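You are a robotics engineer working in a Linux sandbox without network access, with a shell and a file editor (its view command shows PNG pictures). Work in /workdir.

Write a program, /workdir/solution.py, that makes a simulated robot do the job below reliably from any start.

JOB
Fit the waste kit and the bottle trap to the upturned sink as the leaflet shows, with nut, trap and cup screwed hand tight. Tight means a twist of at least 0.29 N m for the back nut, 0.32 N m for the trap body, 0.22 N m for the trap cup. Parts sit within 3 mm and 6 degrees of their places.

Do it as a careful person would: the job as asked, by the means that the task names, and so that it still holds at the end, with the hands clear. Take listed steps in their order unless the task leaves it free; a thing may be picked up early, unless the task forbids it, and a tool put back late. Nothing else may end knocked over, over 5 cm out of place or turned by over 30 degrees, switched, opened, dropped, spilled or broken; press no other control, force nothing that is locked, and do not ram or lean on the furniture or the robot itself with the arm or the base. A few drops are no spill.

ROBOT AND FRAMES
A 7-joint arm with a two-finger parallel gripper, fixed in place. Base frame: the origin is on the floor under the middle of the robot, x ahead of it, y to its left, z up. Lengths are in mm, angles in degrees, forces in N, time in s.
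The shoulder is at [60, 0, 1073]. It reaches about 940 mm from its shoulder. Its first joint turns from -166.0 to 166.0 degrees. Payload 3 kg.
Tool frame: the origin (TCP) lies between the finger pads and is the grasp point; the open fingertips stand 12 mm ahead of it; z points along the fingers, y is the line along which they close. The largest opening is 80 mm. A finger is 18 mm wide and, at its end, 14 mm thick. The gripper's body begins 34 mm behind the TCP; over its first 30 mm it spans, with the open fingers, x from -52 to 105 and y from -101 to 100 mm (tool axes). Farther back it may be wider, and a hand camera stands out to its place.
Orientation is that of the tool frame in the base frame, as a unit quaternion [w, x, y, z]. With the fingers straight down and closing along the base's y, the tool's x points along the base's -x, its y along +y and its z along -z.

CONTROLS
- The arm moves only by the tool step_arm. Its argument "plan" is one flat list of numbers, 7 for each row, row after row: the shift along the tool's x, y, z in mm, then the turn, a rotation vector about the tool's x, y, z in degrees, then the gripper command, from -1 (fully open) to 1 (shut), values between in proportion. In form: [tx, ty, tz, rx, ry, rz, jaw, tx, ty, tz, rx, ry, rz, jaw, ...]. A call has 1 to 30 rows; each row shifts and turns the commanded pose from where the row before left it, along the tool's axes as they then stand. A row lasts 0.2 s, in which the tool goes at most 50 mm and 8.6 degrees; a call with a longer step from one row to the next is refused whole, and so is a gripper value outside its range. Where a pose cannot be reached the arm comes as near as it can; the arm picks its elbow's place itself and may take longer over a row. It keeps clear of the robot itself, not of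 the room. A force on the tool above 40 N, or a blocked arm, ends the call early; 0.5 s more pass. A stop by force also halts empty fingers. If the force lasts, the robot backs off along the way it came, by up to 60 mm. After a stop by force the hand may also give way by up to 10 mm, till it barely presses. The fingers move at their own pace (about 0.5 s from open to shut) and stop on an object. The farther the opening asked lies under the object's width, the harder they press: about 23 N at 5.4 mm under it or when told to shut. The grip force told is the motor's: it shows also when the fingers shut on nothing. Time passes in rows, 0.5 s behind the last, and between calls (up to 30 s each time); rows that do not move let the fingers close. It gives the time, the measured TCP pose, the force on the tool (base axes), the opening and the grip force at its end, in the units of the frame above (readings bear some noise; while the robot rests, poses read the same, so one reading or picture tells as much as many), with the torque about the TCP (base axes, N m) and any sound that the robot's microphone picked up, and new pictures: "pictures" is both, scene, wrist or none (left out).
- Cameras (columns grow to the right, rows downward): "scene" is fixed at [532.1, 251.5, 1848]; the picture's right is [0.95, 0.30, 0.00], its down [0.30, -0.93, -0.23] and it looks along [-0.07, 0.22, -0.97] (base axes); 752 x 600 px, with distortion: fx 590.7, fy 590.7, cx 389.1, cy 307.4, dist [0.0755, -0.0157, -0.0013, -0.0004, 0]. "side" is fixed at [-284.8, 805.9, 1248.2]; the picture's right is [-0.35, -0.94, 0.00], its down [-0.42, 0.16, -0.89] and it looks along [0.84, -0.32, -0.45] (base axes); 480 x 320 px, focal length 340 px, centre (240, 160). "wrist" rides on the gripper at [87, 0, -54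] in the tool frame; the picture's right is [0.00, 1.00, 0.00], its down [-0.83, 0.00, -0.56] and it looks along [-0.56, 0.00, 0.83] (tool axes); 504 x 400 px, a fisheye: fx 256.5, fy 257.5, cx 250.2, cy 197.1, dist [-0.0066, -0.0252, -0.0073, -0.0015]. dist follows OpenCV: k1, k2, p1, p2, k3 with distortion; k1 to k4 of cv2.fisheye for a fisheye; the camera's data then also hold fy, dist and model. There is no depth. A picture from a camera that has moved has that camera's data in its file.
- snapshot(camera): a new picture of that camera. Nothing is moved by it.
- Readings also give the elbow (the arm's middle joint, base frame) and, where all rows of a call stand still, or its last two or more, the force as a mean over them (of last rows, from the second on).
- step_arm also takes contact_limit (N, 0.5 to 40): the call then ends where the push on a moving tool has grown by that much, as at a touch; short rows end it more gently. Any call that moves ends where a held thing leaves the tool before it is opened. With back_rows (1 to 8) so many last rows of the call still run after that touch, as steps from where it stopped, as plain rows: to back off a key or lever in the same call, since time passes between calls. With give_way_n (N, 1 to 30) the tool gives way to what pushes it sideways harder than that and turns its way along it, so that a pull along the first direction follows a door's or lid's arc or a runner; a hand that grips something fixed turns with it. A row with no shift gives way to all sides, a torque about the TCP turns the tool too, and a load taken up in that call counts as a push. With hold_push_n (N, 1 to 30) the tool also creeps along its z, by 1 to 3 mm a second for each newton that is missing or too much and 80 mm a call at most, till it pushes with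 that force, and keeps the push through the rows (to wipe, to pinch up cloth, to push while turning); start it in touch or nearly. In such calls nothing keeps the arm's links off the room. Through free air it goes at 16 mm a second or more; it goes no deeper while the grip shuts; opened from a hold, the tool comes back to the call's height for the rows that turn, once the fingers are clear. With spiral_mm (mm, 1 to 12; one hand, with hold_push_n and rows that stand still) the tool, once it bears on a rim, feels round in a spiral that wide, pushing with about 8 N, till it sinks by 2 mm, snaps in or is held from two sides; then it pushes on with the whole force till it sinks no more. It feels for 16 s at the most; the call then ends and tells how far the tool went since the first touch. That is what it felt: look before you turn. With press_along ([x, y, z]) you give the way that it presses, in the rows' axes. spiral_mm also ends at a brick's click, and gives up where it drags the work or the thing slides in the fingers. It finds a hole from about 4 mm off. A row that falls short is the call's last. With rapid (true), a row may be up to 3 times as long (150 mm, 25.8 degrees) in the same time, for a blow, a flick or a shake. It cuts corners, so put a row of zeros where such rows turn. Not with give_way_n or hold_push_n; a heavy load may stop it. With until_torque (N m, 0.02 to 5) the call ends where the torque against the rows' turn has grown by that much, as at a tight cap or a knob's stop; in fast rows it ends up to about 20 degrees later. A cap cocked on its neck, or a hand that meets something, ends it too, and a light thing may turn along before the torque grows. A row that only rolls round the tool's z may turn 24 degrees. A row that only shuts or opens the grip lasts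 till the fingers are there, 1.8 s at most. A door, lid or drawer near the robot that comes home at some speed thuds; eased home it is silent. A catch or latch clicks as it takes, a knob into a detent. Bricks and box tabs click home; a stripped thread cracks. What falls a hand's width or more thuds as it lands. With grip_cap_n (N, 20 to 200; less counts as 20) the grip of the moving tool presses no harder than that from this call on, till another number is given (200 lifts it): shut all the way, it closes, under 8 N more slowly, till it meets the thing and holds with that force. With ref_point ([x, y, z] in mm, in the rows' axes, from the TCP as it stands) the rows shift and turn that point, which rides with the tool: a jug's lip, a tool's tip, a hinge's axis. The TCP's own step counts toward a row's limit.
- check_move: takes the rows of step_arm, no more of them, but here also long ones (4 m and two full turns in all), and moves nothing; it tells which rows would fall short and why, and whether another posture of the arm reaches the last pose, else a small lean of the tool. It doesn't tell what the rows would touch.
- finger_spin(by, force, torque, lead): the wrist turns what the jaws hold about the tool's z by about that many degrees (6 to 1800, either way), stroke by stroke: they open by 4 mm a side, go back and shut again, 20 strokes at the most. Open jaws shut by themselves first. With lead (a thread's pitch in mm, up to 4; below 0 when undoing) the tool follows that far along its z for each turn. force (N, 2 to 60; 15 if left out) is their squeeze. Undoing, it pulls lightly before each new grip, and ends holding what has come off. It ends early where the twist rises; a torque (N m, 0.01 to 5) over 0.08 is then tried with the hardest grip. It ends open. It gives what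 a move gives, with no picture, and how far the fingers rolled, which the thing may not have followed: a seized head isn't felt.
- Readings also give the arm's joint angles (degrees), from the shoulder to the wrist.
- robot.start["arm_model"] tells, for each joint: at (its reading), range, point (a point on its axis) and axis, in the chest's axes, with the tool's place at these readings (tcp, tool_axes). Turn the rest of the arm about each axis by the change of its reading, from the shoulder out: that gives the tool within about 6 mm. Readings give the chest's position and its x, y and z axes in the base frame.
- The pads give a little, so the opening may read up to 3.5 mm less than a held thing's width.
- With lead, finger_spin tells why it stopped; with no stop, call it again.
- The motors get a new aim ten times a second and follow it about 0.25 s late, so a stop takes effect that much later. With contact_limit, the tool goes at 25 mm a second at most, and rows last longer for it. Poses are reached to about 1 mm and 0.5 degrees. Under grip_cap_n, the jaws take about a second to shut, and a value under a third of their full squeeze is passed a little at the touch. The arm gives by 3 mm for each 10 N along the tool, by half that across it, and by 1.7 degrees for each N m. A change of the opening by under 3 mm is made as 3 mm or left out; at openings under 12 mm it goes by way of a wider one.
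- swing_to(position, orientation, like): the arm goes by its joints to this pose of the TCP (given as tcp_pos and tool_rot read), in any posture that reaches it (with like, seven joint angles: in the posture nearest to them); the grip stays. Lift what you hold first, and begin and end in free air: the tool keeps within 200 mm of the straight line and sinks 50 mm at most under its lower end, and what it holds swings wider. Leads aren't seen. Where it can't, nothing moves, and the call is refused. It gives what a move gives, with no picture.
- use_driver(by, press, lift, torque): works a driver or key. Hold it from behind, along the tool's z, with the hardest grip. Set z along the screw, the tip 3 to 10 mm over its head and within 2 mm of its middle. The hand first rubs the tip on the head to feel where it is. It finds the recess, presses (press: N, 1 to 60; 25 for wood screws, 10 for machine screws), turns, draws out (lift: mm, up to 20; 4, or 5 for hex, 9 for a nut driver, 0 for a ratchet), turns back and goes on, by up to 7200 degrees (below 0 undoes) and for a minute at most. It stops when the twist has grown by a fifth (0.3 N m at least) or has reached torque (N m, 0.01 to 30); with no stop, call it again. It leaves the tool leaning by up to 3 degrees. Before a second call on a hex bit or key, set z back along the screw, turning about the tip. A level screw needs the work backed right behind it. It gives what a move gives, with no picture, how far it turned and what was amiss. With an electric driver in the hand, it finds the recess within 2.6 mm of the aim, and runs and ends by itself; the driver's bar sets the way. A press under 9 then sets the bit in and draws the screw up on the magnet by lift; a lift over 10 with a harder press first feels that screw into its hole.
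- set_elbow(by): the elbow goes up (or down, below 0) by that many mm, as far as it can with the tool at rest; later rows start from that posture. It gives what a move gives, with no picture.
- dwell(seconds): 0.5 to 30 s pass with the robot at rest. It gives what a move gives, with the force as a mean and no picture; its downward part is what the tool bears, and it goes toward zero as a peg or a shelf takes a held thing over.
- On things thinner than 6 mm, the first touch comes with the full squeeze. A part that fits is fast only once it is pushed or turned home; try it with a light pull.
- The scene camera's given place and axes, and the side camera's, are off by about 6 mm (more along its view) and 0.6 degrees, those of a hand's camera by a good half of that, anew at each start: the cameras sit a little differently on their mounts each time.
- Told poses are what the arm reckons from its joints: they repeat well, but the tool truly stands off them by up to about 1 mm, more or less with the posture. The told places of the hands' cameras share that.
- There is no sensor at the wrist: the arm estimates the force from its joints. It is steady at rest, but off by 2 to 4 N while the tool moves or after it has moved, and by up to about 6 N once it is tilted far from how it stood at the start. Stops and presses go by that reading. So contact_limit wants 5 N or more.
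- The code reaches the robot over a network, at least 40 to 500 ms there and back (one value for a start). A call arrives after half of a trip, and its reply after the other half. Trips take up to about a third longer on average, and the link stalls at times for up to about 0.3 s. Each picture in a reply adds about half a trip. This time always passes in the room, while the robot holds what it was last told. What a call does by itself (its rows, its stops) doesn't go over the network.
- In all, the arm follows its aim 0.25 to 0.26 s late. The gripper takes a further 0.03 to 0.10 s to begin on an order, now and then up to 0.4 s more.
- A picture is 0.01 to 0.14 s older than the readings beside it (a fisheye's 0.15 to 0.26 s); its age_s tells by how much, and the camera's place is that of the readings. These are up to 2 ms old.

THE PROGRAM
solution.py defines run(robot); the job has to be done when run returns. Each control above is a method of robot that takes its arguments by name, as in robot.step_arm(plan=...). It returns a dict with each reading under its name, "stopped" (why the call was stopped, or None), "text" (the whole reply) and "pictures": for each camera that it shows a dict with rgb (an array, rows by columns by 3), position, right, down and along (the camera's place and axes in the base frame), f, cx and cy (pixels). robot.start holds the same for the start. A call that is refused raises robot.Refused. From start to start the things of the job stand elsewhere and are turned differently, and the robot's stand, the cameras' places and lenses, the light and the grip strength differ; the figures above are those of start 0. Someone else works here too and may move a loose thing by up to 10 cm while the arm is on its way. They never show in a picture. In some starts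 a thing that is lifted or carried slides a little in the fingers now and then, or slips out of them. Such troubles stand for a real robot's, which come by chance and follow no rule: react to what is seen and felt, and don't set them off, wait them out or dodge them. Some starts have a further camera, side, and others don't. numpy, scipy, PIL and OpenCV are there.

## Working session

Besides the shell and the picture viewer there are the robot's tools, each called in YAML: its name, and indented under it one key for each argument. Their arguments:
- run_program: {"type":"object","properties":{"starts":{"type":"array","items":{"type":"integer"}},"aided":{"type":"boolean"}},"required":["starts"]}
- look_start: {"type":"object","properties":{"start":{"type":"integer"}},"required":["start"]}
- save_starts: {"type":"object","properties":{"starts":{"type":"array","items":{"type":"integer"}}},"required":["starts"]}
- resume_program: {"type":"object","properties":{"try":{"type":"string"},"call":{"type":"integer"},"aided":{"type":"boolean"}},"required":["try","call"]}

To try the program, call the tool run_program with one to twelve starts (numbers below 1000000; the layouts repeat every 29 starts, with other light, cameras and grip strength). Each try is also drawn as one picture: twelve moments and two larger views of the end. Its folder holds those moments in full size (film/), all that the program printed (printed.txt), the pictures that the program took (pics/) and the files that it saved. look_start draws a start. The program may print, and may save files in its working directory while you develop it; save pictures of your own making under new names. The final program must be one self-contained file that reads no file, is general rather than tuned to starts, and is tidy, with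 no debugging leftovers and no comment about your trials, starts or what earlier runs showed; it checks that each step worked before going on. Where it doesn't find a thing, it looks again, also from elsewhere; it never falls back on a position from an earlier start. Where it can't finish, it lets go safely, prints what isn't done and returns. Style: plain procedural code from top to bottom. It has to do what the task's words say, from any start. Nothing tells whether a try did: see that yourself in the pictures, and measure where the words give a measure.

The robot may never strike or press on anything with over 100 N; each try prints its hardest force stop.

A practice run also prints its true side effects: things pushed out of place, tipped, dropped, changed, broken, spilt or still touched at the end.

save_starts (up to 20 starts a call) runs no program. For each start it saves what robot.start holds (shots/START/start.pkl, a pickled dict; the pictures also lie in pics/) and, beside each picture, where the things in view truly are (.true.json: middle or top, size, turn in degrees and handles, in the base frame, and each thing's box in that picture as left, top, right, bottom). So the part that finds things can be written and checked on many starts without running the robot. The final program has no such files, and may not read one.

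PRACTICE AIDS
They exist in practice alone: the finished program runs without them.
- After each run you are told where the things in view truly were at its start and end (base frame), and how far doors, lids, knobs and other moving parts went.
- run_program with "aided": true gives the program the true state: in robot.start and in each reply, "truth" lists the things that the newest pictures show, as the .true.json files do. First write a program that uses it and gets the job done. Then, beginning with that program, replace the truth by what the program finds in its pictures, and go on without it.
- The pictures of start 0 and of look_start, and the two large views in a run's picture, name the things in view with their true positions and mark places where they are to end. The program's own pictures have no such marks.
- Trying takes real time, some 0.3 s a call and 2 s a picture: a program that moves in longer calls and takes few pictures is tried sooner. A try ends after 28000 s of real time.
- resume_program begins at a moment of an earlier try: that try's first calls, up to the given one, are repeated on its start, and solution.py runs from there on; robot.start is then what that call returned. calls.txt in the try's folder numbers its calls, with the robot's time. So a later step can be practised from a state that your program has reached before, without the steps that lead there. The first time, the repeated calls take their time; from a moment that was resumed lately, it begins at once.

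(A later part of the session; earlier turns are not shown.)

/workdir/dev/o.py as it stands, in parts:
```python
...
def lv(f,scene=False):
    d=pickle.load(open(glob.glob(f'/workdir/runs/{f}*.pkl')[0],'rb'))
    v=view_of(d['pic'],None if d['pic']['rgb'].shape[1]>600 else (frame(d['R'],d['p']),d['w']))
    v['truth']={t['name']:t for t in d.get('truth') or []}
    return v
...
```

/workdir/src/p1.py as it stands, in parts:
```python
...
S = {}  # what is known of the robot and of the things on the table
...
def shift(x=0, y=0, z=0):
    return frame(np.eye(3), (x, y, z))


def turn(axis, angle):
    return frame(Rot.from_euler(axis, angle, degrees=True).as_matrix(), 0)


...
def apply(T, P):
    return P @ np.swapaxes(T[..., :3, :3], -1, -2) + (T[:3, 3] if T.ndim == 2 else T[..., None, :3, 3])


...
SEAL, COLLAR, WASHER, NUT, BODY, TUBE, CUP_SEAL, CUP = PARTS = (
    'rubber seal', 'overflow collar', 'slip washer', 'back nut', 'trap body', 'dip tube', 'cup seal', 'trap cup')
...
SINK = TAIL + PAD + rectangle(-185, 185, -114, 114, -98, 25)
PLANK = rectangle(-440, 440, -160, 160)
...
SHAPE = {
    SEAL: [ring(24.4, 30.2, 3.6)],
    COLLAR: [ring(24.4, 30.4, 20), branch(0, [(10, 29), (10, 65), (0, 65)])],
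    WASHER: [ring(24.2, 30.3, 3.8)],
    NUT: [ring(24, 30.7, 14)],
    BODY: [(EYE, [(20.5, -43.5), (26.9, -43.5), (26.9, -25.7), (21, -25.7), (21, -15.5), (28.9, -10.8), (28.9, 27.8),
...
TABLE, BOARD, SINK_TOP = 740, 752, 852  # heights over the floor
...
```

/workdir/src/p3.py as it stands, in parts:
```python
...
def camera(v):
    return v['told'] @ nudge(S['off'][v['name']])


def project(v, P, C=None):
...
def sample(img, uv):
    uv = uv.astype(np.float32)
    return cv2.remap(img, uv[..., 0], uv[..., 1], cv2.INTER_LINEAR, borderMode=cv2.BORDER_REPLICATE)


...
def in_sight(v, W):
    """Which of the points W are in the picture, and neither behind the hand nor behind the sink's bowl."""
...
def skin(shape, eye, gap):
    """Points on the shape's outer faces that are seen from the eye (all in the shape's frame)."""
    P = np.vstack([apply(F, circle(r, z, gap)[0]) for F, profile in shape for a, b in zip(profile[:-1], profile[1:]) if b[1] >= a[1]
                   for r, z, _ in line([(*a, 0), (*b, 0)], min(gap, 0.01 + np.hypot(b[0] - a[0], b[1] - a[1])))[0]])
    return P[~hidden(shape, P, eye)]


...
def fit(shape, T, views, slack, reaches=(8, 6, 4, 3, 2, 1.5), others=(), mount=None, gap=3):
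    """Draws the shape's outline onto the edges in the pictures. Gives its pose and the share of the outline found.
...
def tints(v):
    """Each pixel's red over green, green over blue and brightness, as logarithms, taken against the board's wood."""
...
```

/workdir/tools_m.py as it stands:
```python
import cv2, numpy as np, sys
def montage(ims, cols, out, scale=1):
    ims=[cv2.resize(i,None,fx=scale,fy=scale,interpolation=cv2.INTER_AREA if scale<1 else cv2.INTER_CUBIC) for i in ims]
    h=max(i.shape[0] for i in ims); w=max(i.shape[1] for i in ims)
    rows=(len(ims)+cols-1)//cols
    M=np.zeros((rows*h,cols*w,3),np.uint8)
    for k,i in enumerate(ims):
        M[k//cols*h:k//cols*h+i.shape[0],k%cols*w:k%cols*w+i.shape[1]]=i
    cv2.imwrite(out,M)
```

View /workdir/tmp/m.png

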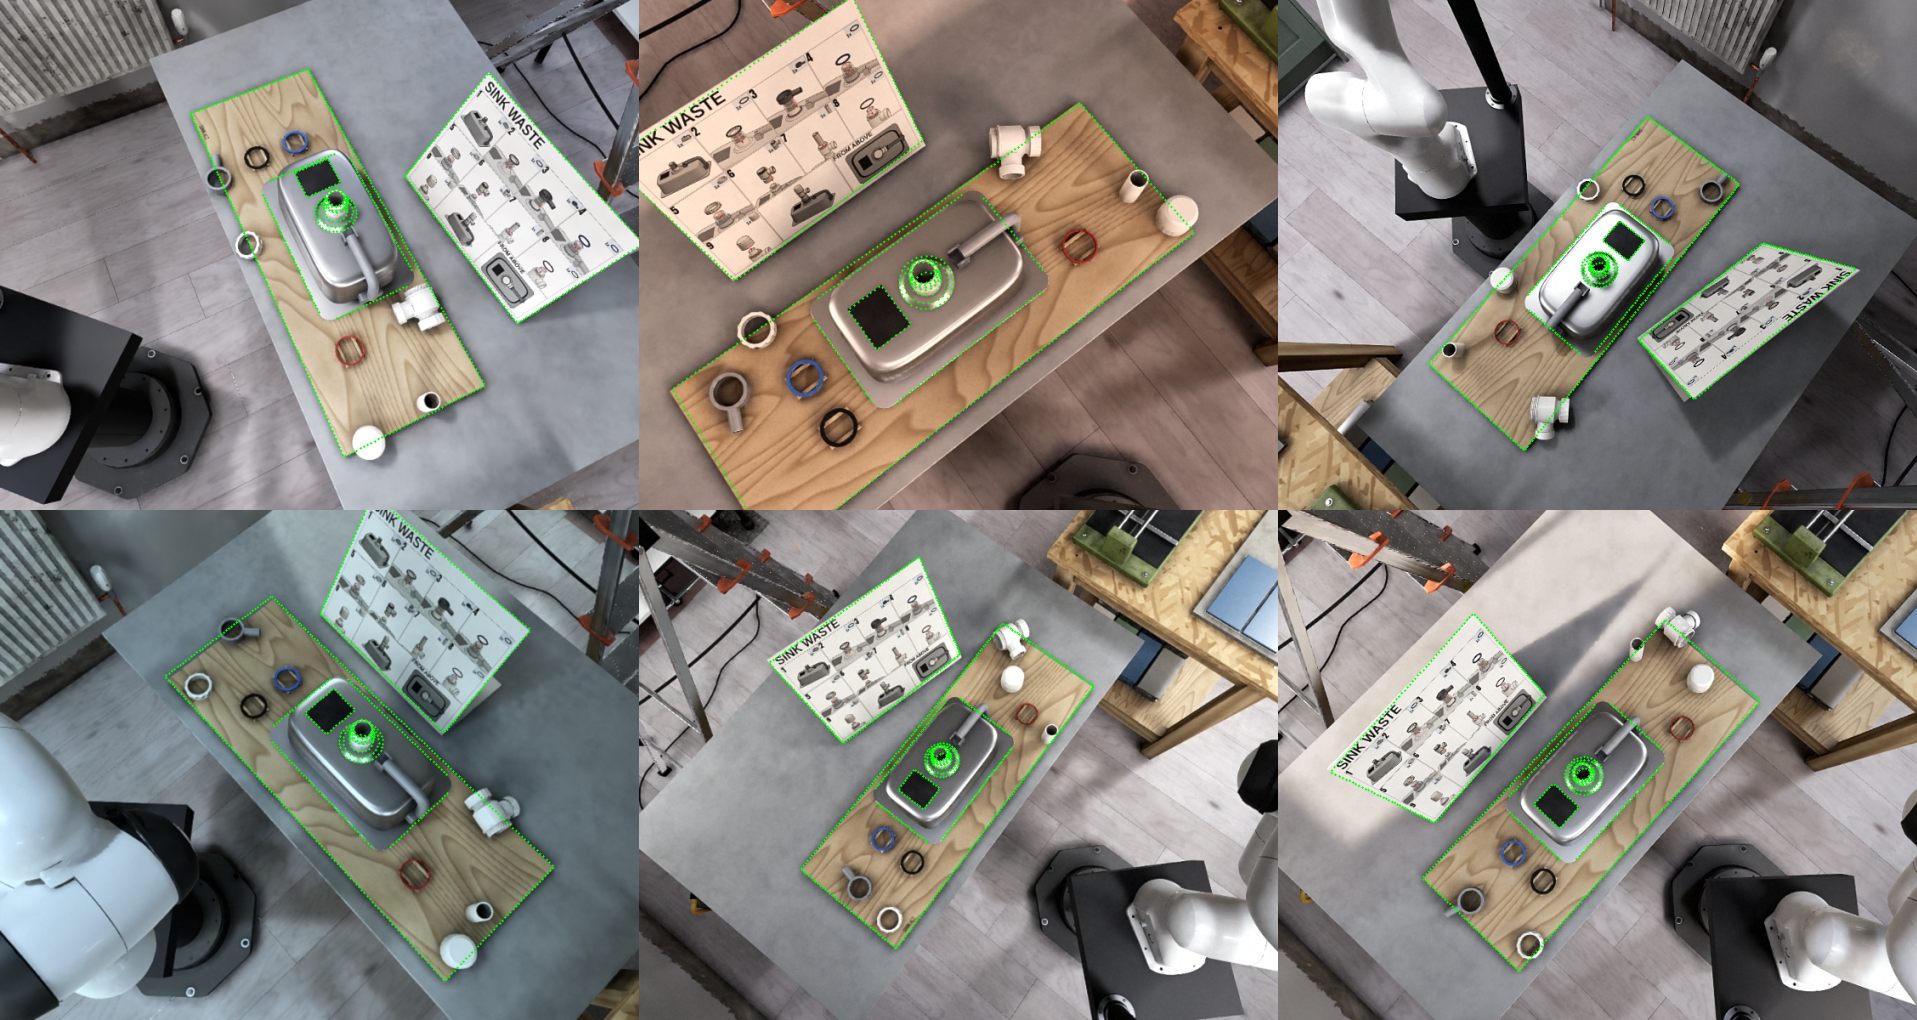

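```bash
cd /workdir
cat >> dev/o.py <<'E'
def lying(side): return turn('y',7)@turn('x',side*86.5)
def true_starts(t):
    n=t['name']; T=shift(*t['centre'])@turn('z',t['yaw'])
    if n==BODY and t['tilt']>30: return [T@lying(s)@shift(x=-15.3) for s in (1,-1)]
    if n==TUBE and t['tilt']>30: return [T@turn('x',90),T@turn('y',90)]
    return [T@shift(x={COLLAR:-17.4,BODY:-15.3}.get(n,0))]
def setup(tr):
    t=tr['sink kit board']; S['board']=shift(*t['centre'][:2],BOARD)@turn('z',t['yaw']); S['sink']=S['board']@shift(0,30,100)
E
cat > tmp/a.py <<'E'
exec(open('/workdir/dev/o.py').read())
st={}
def add(key,v,T,n):
    W=apply(T,skin(SHAPE[n],apply(inv(T),camera(v)[:3,3]),4)); W=W[in_sight(v,W)]
    if len(W)>15: st.setdefault(key,[]).append(np.quantile(sample(tints(v),project(v,W)[None])[0],[.2,.5,.8],axis=0))
for k in range(29,41):
    tr={}
    for n in ('over15','over45','over75'): tr.update(lv(f'010_start{k}/{n}')['truth'])
    setup(tr)
    for f in ('scene','over15','over45','over75'):
        v=lv(f'010_start{k}/{f}'); S['off'][v['name']]=np.zeros(6)
        big=PLANK+[(F if F is None else shift(0,30,100)@F, p if F is not None else np.array(p)+[0,30,100]) for F,p in SINK]
        fit(big,S['board'],[v],[.01]*6,(14,12,10,8,6,4,3,2),mount=[5,5,5,.6,.6,.6],gap=6)
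        for n in PARTS:
            if n in tr:
                T,q=max((fit(SHAPE[n],T,[v],[3,3,1,3,3,3],(4,3,2)) for T in true_starts(tr[n])),key=lambda r:r[1])
                if q>.5: add((n,v['name']),v,T,n)
        W=apply(S['board'],np.array([[u,w,-12.] for u in range(-500,501,50) for w in (-185,190)])); W=W[in_sight(v,W)]
        st.setdefault(('table',v['name']),[]).append(np.quantile(sample(tints(v),project(v,W)[None])[0],[.2,.5,.8],axis=0))
        W=apply(S['board'],np.array([[u,w,0.] for u in (-420,-380,-330,330,380,420) for w in range(-140,141,20)])); W=W[in_sight(v,W)]
        st.setdefault(('wood',v['name']),[]).append(np.quantile(sample(tints(v),project(v,W)[None])[0],[.2,.5,.8],axis=0))
for key in sorted(st):
    a=np.array(st[key]); print(f'{key[0]:16s}',key[1],len(a),' | '.join(f'{a[:,0,c].mean():5.2f} [{a[:,1,c].min():5.2f} {a[:,1,c].max():5.2f}] {a[:,2,c].mean():5.2f}' for c in range(3)))
E
python3 tmp/a.py
```

```text
back nut         scene 12 -0.12 [-0.13 -0.07] -0.08 | -0.19 [-0.19 -0.12] -0.13 | -0.00 [ 0.04  0.36]  0.35
back nut         wrist 24 -0.13 [-0.14 -0.07] -0.09 | -0.20 [-0.21 -0.13] -0.15 |  0.10 [-0.06  0.52]  0.38
cup seal         scene 12  0.34 [ 0.38  0.61]  0.53 | -0.02 [-0.02  0.03]  0.03 | -0.88 [-0.86 -0.61] -0.54
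cup seal         wrist 29  0.34 [ 0.23  0.58]  0.52 |  0.00 [-0.01  0.10]  0.05 | -0.93 [-1.37 -0.44] -0.62
dip tube         scene 12 -0.11 [-0.12 -0.03] -0.06 | -0.17 [-0.18 -0.08] -0.11 | -0.03 [-0.18  0.45]  0.35
dip tube         wrist 27 -0.13 [-0.14 -0.07] -0.08 | -0.19 [-0.21 -0.12] -0.14 | -0.00 [-0.15  0.48]  0.37
overflow collar  scene 12 -0.14 [-0.16 -0.07] -0.07 | -0.23 [-0.24 -0.16] -0.14 | -0.60 [-0.33 -0.01] -0.05
overflow collar  wrist 24 -0.14 [-0.16 -0.07] -0.07 | -0.24 [-0.25 -0.16] -0.14 | -0.45 [-0.31  0.03] -0.00
rubber seal      scene 12 -0.01 [-0.02  0.04]  0.03 | -0.07 [-0.10 -0.00] -0.01 | -1.66 [-1.88 -1.46] -0.94
rubber seal      wrist 24  0.01 [-0.02  0.07]  0.05 | -0.02 [-0.10  0.09]  0.04 | -1.42 [-1.62 -0.84] -0.80
slip washer      scene 12 -0.40 [-0.41 -0.30] -0.27 | -0.65 [-0.67 -0.53] -0.52 | -0.57 [-0.65 -0.41] -0.44
slip washer      wrist 25 -0.32 [-0.38 -0.12] -0.19 | -0.61 [-0.69 -0.23] -0.46 | -0.64 [-1.21 -0.11] -0.38
table            scene 12 -0.14 [-0.15 -0.10] -0.13 | -0.22 [-0.24 -0.19] -0.20 | -0.20 [-0.09  0.04]  0.10
table            wrist 36 -0.15 [-0.18 -0.11] -0.13 | -0.24 [-0.26 -0.20] -0.22 | -0.14 [-0.17  0.23]  0.15
trap body        scene 12 -0.13 [-0.14 -0.09] -0.10 | -0.19 [-0.22 -0.15] -0.16 | -0.02 [ 0.14  0.39]  0.42
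trap body        wrist 28 -0.14 [-0.16 -0.10] -0.11 | -0.21 [-0.23 -0.17] -0.17 | -0.05 [ 0.01  0.38]  0.42
trap cup         scene 12 -0.13 [-0.15 -0.07] -0.07 | -0.19 [-0.22 -0.11] -0.13 |  0.01 [-0.04  0.49]  0.47
trap cup         wrist 24 -0.14 [-0.19 -0.09] -0.09 | -0.21 [-0.23 -0.15] -0.15 |  0.09 [-0.09  0.55]  0.48
wood             scene 12 -0.03 [-0.01  0.01]  0.01 | -0.04 [-0.01  0.01]  0.02 | -0.11 [-0.02  0.07]  0.12
wood             wrist 36 -0.05 [-0.03  0.01]  0.01 | -0.08 [-0.03  0.02]  0.02 | -0.12 [-0.18  0.24]  0.15
```

```bash
cd /workdir && wc -l src/*.py dev/*.py && cat src/p1.py src/p2.py
```

```text
  108 src/p1.py
  183 src/p2.py
  267 src/p3.py
   81 dev/base.py
   76 dev/dbg.py
   28 dev/dbg2.py
   29 dev/e1.py
   21 dev/e10.py
   44 dev/e11.py
   63 dev/e12.py
   69 dev/e13.py
   51 dev/e14.py
   27 dev/e2.py
   35 dev/e3.py
   39 dev/e4.py
   29 dev/e5.py
   16 dev/e6.py
   42 dev/e7.py
   38 dev/e8.py
   17 dev/e9.py
   28 dev/geo.py
   29 dev/kin0.py
   10 dev/m1.py
   45 dev/m2.py
    8 dev/mv.py
   30 dev/o.py
  192 dev/see.py
  172 dev/see2.py
   26 dev/shapes.py
    6 dev/v.py
   63 dev/vt.py
 1872 total
"""Fits the waste kit and the bottle trap to the upturned sink, in the leaflet's order.

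Lengths are in mm and angles in degrees. A pose is a 4 x 4 frame in the base frame. The parts are
found by drawing their known outlines onto the edges in the pictures.
"""
import cv2
import numpy as np
from numpy.linalg import inv, norm
from scipy.spatial.transform import Rotation as Rot

S = {}  # what is known of the robot and of the things on the table


# ---------------------------------------------------------------- frames

def unit(v):
    return np.asarray(v, float) / (norm(v, axis=-1, keepdims=True) + 1e-12)


def frame(R, p):
    T = np.zeros(np.shape(R)[:-2] + (4, 4))
    T[..., :3, :3], T[..., :3, 3], T[..., 3, 3] = R, p, 1
    return T


def shift(x=0, y=0, z=0):
    return frame(np.eye(3), (x, y, z))


def turn(axis, angle):
    return frame(Rot.from_euler(axis, angle, degrees=True).as_matrix(), 0)


def nudge(d):
    """The frame of a shift d[:3] and a turn d[3:]."""
    return frame(Rot.from_rotvec(np.radians(d[3:])).as_matrix(), d[:3])


def shifted(T, d):
    """The pose T shifted by d[:3] and turned about its own middle by d[3:], along the base's axes."""
    return frame(nudge(d)[:3, :3] @ T[:3, :3], T[:3, 3] + d[:3])


def apply(T, P):
    return P @ np.swapaxes(T[..., :3, :3], -1, -2) + (T[:3, 3] if T.ndim == 2 else T[..., None, :3, 3])


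def apart(A, B):
    """The distance and the angle between two poses."""
    return norm(A[:3, 3] - B[:3, 3]), np.degrees(Rot.from_matrix(A[:3, :3].T @ B[:3, :3]).magnitude())


def heading(T):
    return np.degrees(np.arctan2(T[..., 1, 0], T[..., 0, 0]))


def lean(T):
    """How far the z axis is off the vertical, up or down."""
    return np.degrees(np.arccos(np.minimum(np.abs(T[..., 2, 2]), 1)))


def wrap(angle):
    return (angle + 180) % 360 - 180


EYE = np.eye(4)
DOWN = turn('x', 180)


# ---------------------------------------------------------------- the things

def ring(inner, outer, height):
    return EYE, [(inner, -height / 2), (outer, -height / 2), (outer, height / 2), (inner, height / 2), (inner, -height / 2)]


def branch(z, profile):
    return shift(z=z) @ turn('y', 90), profile


def rectangle(x0, x1, y0, y1, z=0, corner=0):
    """The four sides as wires, each short of the corners by so much."""
    return ([(None, [(x0 + corner, y, z), (x1 - corner, y, z)]) for y in (y0, y1)]
            + [(None, [(x, y0 + corner, z), (x, y1 - corner, z)]) for x in (x0, x1)])


SEAL, COLLAR, WASHER, NUT, BODY, TUBE, CUP_SEAL, CUP = PARTS = (
    'rubber seal', 'overflow collar', 'slip washer', 'back nut', 'trap body', 'dip tube', 'cup seal', 'trap cup')

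# A shape is a list of turned pieces (the frame of the axis, a profile of radii and heights) and wires (None, two ends).
TAIL = [(EYE, [(43.6, 0), (35.6, 7), (23.4, 7), (23.4, 50.8), (19.8, 50.8), (19.8, 67), (16.6, 67), (16.6, 0)])]
PAD = rectangle(-125, -60, -40, 40)
SINK = TAIL + PAD + rectangle(-185, 185, -114, 114, -98, 25)
PLANK = rectangle(-440, 440, -160, 160)
SHEET = rectangle(-210, 210, 0, 297)
SHAPE = {
    SEAL: [ring(24.4, 30.2, 3.6)],
    COLLAR: [ring(24.4, 30.4, 20), branch(0, [(10, 29), (10, 65), (0, 65)])],
    WASHER: [ring(24.2, 30.3, 3.8)],
    NUT: [ring(24, 30.7, 14)],
    BODY: [(EYE, [(20.5, -43.5), (26.9, -43.5), (26.9, -25.7), (21, -25.7), (21, -15.5), (28.9, -10.8), (28.9, 27.8),
                  (30.8, 27.8), (30.8, 31.7), (26, 31.7), (26, 43.5), (23.8, 43.5), (20.5, -43.5)]),
           branch(8.1, [(18.5, 24), (18.5, 45.6), (22.1, 45.6), (22.1, 61.5), (17.6, 61.5), (17.6, 24)])],
    TUBE: [ring(14, 16.4, 75)],
    CUP_SEAL: [ring(27.6, 30.5, 3.2)],
    CUP: [(EYE, [(27, -25), (30.8, -25), (30, 19), (23, 25), (0, 25)])],
}
TABLE, BOARD, SINK_TOP = 740, 752, 852  # heights over the floor
RAILS = {SEAL: (-250, -60), WASHER: (-250, 40), CUP_SEAL: (260, -60)}  # on the board


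# ---------------------------------------------------------------- reach and clearance

def learn_arm(start):
    model, chest, axes = start['arm_model'], np.array(start['chest position']), np.array(start['chest axes'])
    S['zero'], S['range'] = np.array(model['at']), np.array(model['range']).T
    S['axes'], S['points'] = unit(np.array(model['axis']) @ axes), np.array(model['point']) @ axes + chest
    S['flange'] = frame(Rot.from_matrix((np.array(model['tool_axes']) @ axes).T).as_matrix(), model['tcp'] @ axes + chest)


def forward(Q):
    """The tool's poses, the joints' axes and the joints' points in the postures Q."""
    R, t = np.tile(np.eye(3), (len(Q), 1, 1)), np.zeros((len(Q), 3))
    axes, points = [], []
    for axis, point, angle in zip(S['axes'], S['points'], np.radians(Q - S['zero']).T):
        axes.append(R @ axis)
        points.append(R @ point + t)
        K = np.cross(np.eye(3), axis)
        R = R @ (np.eye(3) + np.sin(angle)[:, None, None] * K + (1 - np.cos(angle))[:, None, None] * (K @ K))
        t = points[-1] - R @ point
    return frame(R, t) @ S['flange'], np.stack(axes, 1), np.stack(points, 1)


def postures(T):
    """Elbow-up postures for the tool poses T, and by how many degrees each stays inside the useful joint ranges."""
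    goal, along = T[:, :3, 3], T[:, :3, 2]
    wrist = goal - 200 * along - S['points'][0]
    Q = np.tile([0.0, 35, 0, 95, 0, 65, 0], (len(T), 1))
    Q[:, 0] = np.degrees(np.arctan2(wrist[:, 1], wrist[:, 0]))
    ease = np.array([1, 1, 0.3, 1, 1, 1])
    for _ in range(22):
        F, axes, points = forward(Q)
        miss = np.c_[goal - F[:, :3, 3], 300 * (along - F[:, :3, 2])]
        J = np.concatenate([np.cross(axes, F[:, None, :3, 3] - points), 300 * np.cross(axes, F[:, None, :3, 2])], 2)
        J = J[:, :6] * ease[:, None]
        step = np.degrees(np.linalg.solve(J @ J.swapaxes(1, 2) + 200 * np.eye(6), J @ miss[..., None])[..., 0]) * ease
        Q[:, :6] += step / np.maximum(1, np.abs(step).max(1, keepdims=True) / 20)
    roll = np.degrees(np.arctan2((T[:, :3, 0] * F[:, :3, 1]).sum(1), (T[:, :3, 0] * F[:, :3, 0]).sum(1)))
    low, high = S['range'] + [[0, 0, 0, 30, 0, 0, 10], [0, 0, 0, -10, 0, -4, -10]]
    middle = (low[6] + high[6]) / 2
    Q[:, 6] = wrap(roll - middle) + middle
    return Q, np.where(norm(miss, axis=1) < 2, np.minimum(Q - low, high - Q).min(1), -99)


def pieces(name, T):
    """A part's pieces as solids: pose, half sizes and corner radius."""
    for F, profile in SHAPE[name]:
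        r, z = np.array(profile).T
        yield T @ F @ shift(z=(z.max() + z.min()) / 2), (r.max(), r.max(), np.ptp(z) / 2), r.max()


def solids(skip=None):
    """All that the arm and its load must keep clear of."""
    board, sink, leaflet = S['board'], S['sink'], S['leaflet']
    out = [(board @ shift(0, 200, -62), (800, 420, 50), 0),
           (board @ shift(z=-6), (440, 160, 6), 0),
           (sink @ shift(z=-99), (186, 114, 2), 10),
           (sink @ shift(z=-50), (163, 91, 50), 35),
           (sink @ shift(z=33), (31, 31, 34), 31),
           (sink @ shift(110, 0, 16), (80, 17, 17), 0),
           (sink @ shift(178, 0, -30), (15, 13, 55), 0),
           (leaflet @ shift(0, 150, -60), (215, 150, 62), 0)]
    out += [(board @ shift(u, v + side, 4), (33, 3, 4), 0) for u, v in RAILS.values() for side in (-17, 17)]
    for name, T in S['at'].items():
        if name != skip:
            out += pieces(name, T)
    return out


def gaps(P, skip=None):
    """How far each of the points is from the nearest solid."""
    best = np.full(P.shape[:-1], np.inf)
    for T, half, r in solids(skip):
        q = np.abs((P - T[:3, 3]) @ T[:3, :3]) - half
        x, y, z = q[..., 0] + r, q[..., 1] + r, q[..., 2]
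        side = np.hypot(np.maximum(x, 0), np.maximum(y, 0)) + np.minimum(np.maximum(x, y), 0) - r
        best = np.minimum(best, np.hypot(np.maximum(side, 0), np.maximum(z, 0)) + np.minimum(np.maximum(side, z), 0))
    return best


def hand_balls(opening):
    """Balls (x, y, z, radius) in the tool frame that cover the fingers, the hand and its camera, with their margins."""
    half = opening / 2
    balls = [(x, s * (half + y), z, r) for s in (1, -1) for x in (-9, 9)
             for y, z, r in ((0, 12, 0), (14, 12, 0), (0, 0, 0), (15, -2, 1), (19, -14, 3), (24, -28, 4))]
    balls += [(x, y, z, 5) for y in np.linspace(-101, 101, 11) for x, z in ((-24, -34), (24, -34), (-32, -75), (32, -75))]
    balls += [(x, y, z, 6) for y in (-25, 25) for x, z in ((-50, -45), (62, -38), (102, -40), (105, -85))]
    balls += [(0, y, -105, 42) for y in (-65, 65)] + [(0, 0, z, 66) for z in (-135, -200, -250)] + [(70, 0, -110, 40)]
    return np.array(balls, float)


def hull(name):
    """Points on a part's outside, in its own frame."""
    a = np.radians(np.arange(0, 360, 30))
    return np.vstack([apply(T, np.c_[r * np.cos(a), r * np.sin(a), z + 0 * a])
                      for T, half, r in pieces(name, EYE) for z in (-half[2], half[2])])


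def clearance(T, Q, opening, skip=None):
    """The least gap between the arm and the solids, for each of the tool poses T with its posture."""
    balls, points = hand_balls(opening), forward(Q)[2]
    forearm = np.stack([points[:, 4] + k * (points[:, 3] - points[:, 4]) for k in (0, 0.25, 0.5, 1)], 1)
    return (gaps(np.concatenate([apply(T, balls[:, :3]), forearm], 1), skip) - np.r_[balls[:, 3], 85, 90, 85, 85]).min(1)


# ---------------------------------------------------------------- moving

def note(reply):
    w, x, y, z = reply['tool_rot']
    S['reply'], S['opening'] = reply, reply['gripper_width']
    S['tool'] = frame(Rot.from_quat([x, y, z, w]).as_matrix(), reply['tcp_pos'])
    return reply


def step(rows, **options):
    plan = [float(x) for row in rows for x in (*row, S['jaw'])]
    return note(S['robot'].step_arm(plan=plan, **options))


def jaws(opening):
    S['jaw'] = 1 - opening / 40
    step([np.zeros(6)])


def follow(poses, mm=30, degrees=7, **options):
    """Moves the tool in straight lines through the poses. Tells why it stopped on the way, or None."""
    rows, ends, A = [], [], S['tool']
    for B in poses:
        D = inv(A) @ B
        d = np.r_[D[:3, 3], np.degrees(Rot.from_matrix(D[:3, :3]).as_rotvec())]
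        n = int(max(norm(d[:3]) / mm, norm(d[3:]) / degrees)) + 1
        for i in range(n):
            rows.append(np.r_[d[:3] @ nudge(d * i / n)[:3, :3], d[3:]] / n)
            ends.append(A @ nudge(d * (i + 1) / n))
        A = B
    for i in range(0, len(rows), 30):
        if step(rows[i:i + 30], **options)['stopped']:
            return S['reply']['stopped']
        distance, angle = apart(S['tool'], ends[:i + 30][-1])
        if distance > 6 or angle > 4:
            return 'the arm fell short'
    return None


def move(*poses, **options):
    why = follow(poses, **options)
    if why:
        raise RuntimeError(why)


def settle(T):
    """Takes out the last millimetre of a move in free air."""
    for _ in range(3):
        distance, angle = apart(S['tool'], T)
        if distance > 0.45 or angle > 0.5:
            move(T, mm=10)


def raised(T, height):
    """The pose T brought up to that height, and drawn in a little where the arm is stretched."""
    up = max(0, height - T[2, 3])
    out = (T[:3, 3] - S['points'][0]) * [1, 1, 0]
    return shifted(T, np.r_[[0, 0, up] - unit(out) * np.clip(norm(out) - 740, 0, 0.3 * up), 0, 0, 0])


def travel(goal):
    """Goes to a pose in free air by the lowest way that clears all things."""
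    name, now = S['held'], np.array(S['reply']['joint angles'])
    for height in range(int(min(S['tool'][2, 3], goal[2, 3])), 1300, 25):
        ends = np.array([raised(S['tool'], height), raised(goal, height)])
        a, b = postures(ends)[0]
        a[6] = now[6] + wrap(a[6] - now[6])
        distance = apart(*ends)[0]
        Q = np.linspace(a, b, int(max(distance / 20, np.abs(b - a).max() / 6)) + 2)
        way = forward(Q)[0]
        way[[0, -1]] = ends
        room = clearance(way, Q, S['opening'], name)
        if name:
            room = np.minimum(room, gaps(apply(way @ S['grip'], hull(name)), name).min(1))
        if room.min() > 18 or (distance < 60 and room.min() > min(room[0], room[-1]) - 2 > 3):
            break
    move(*way, goal)
```

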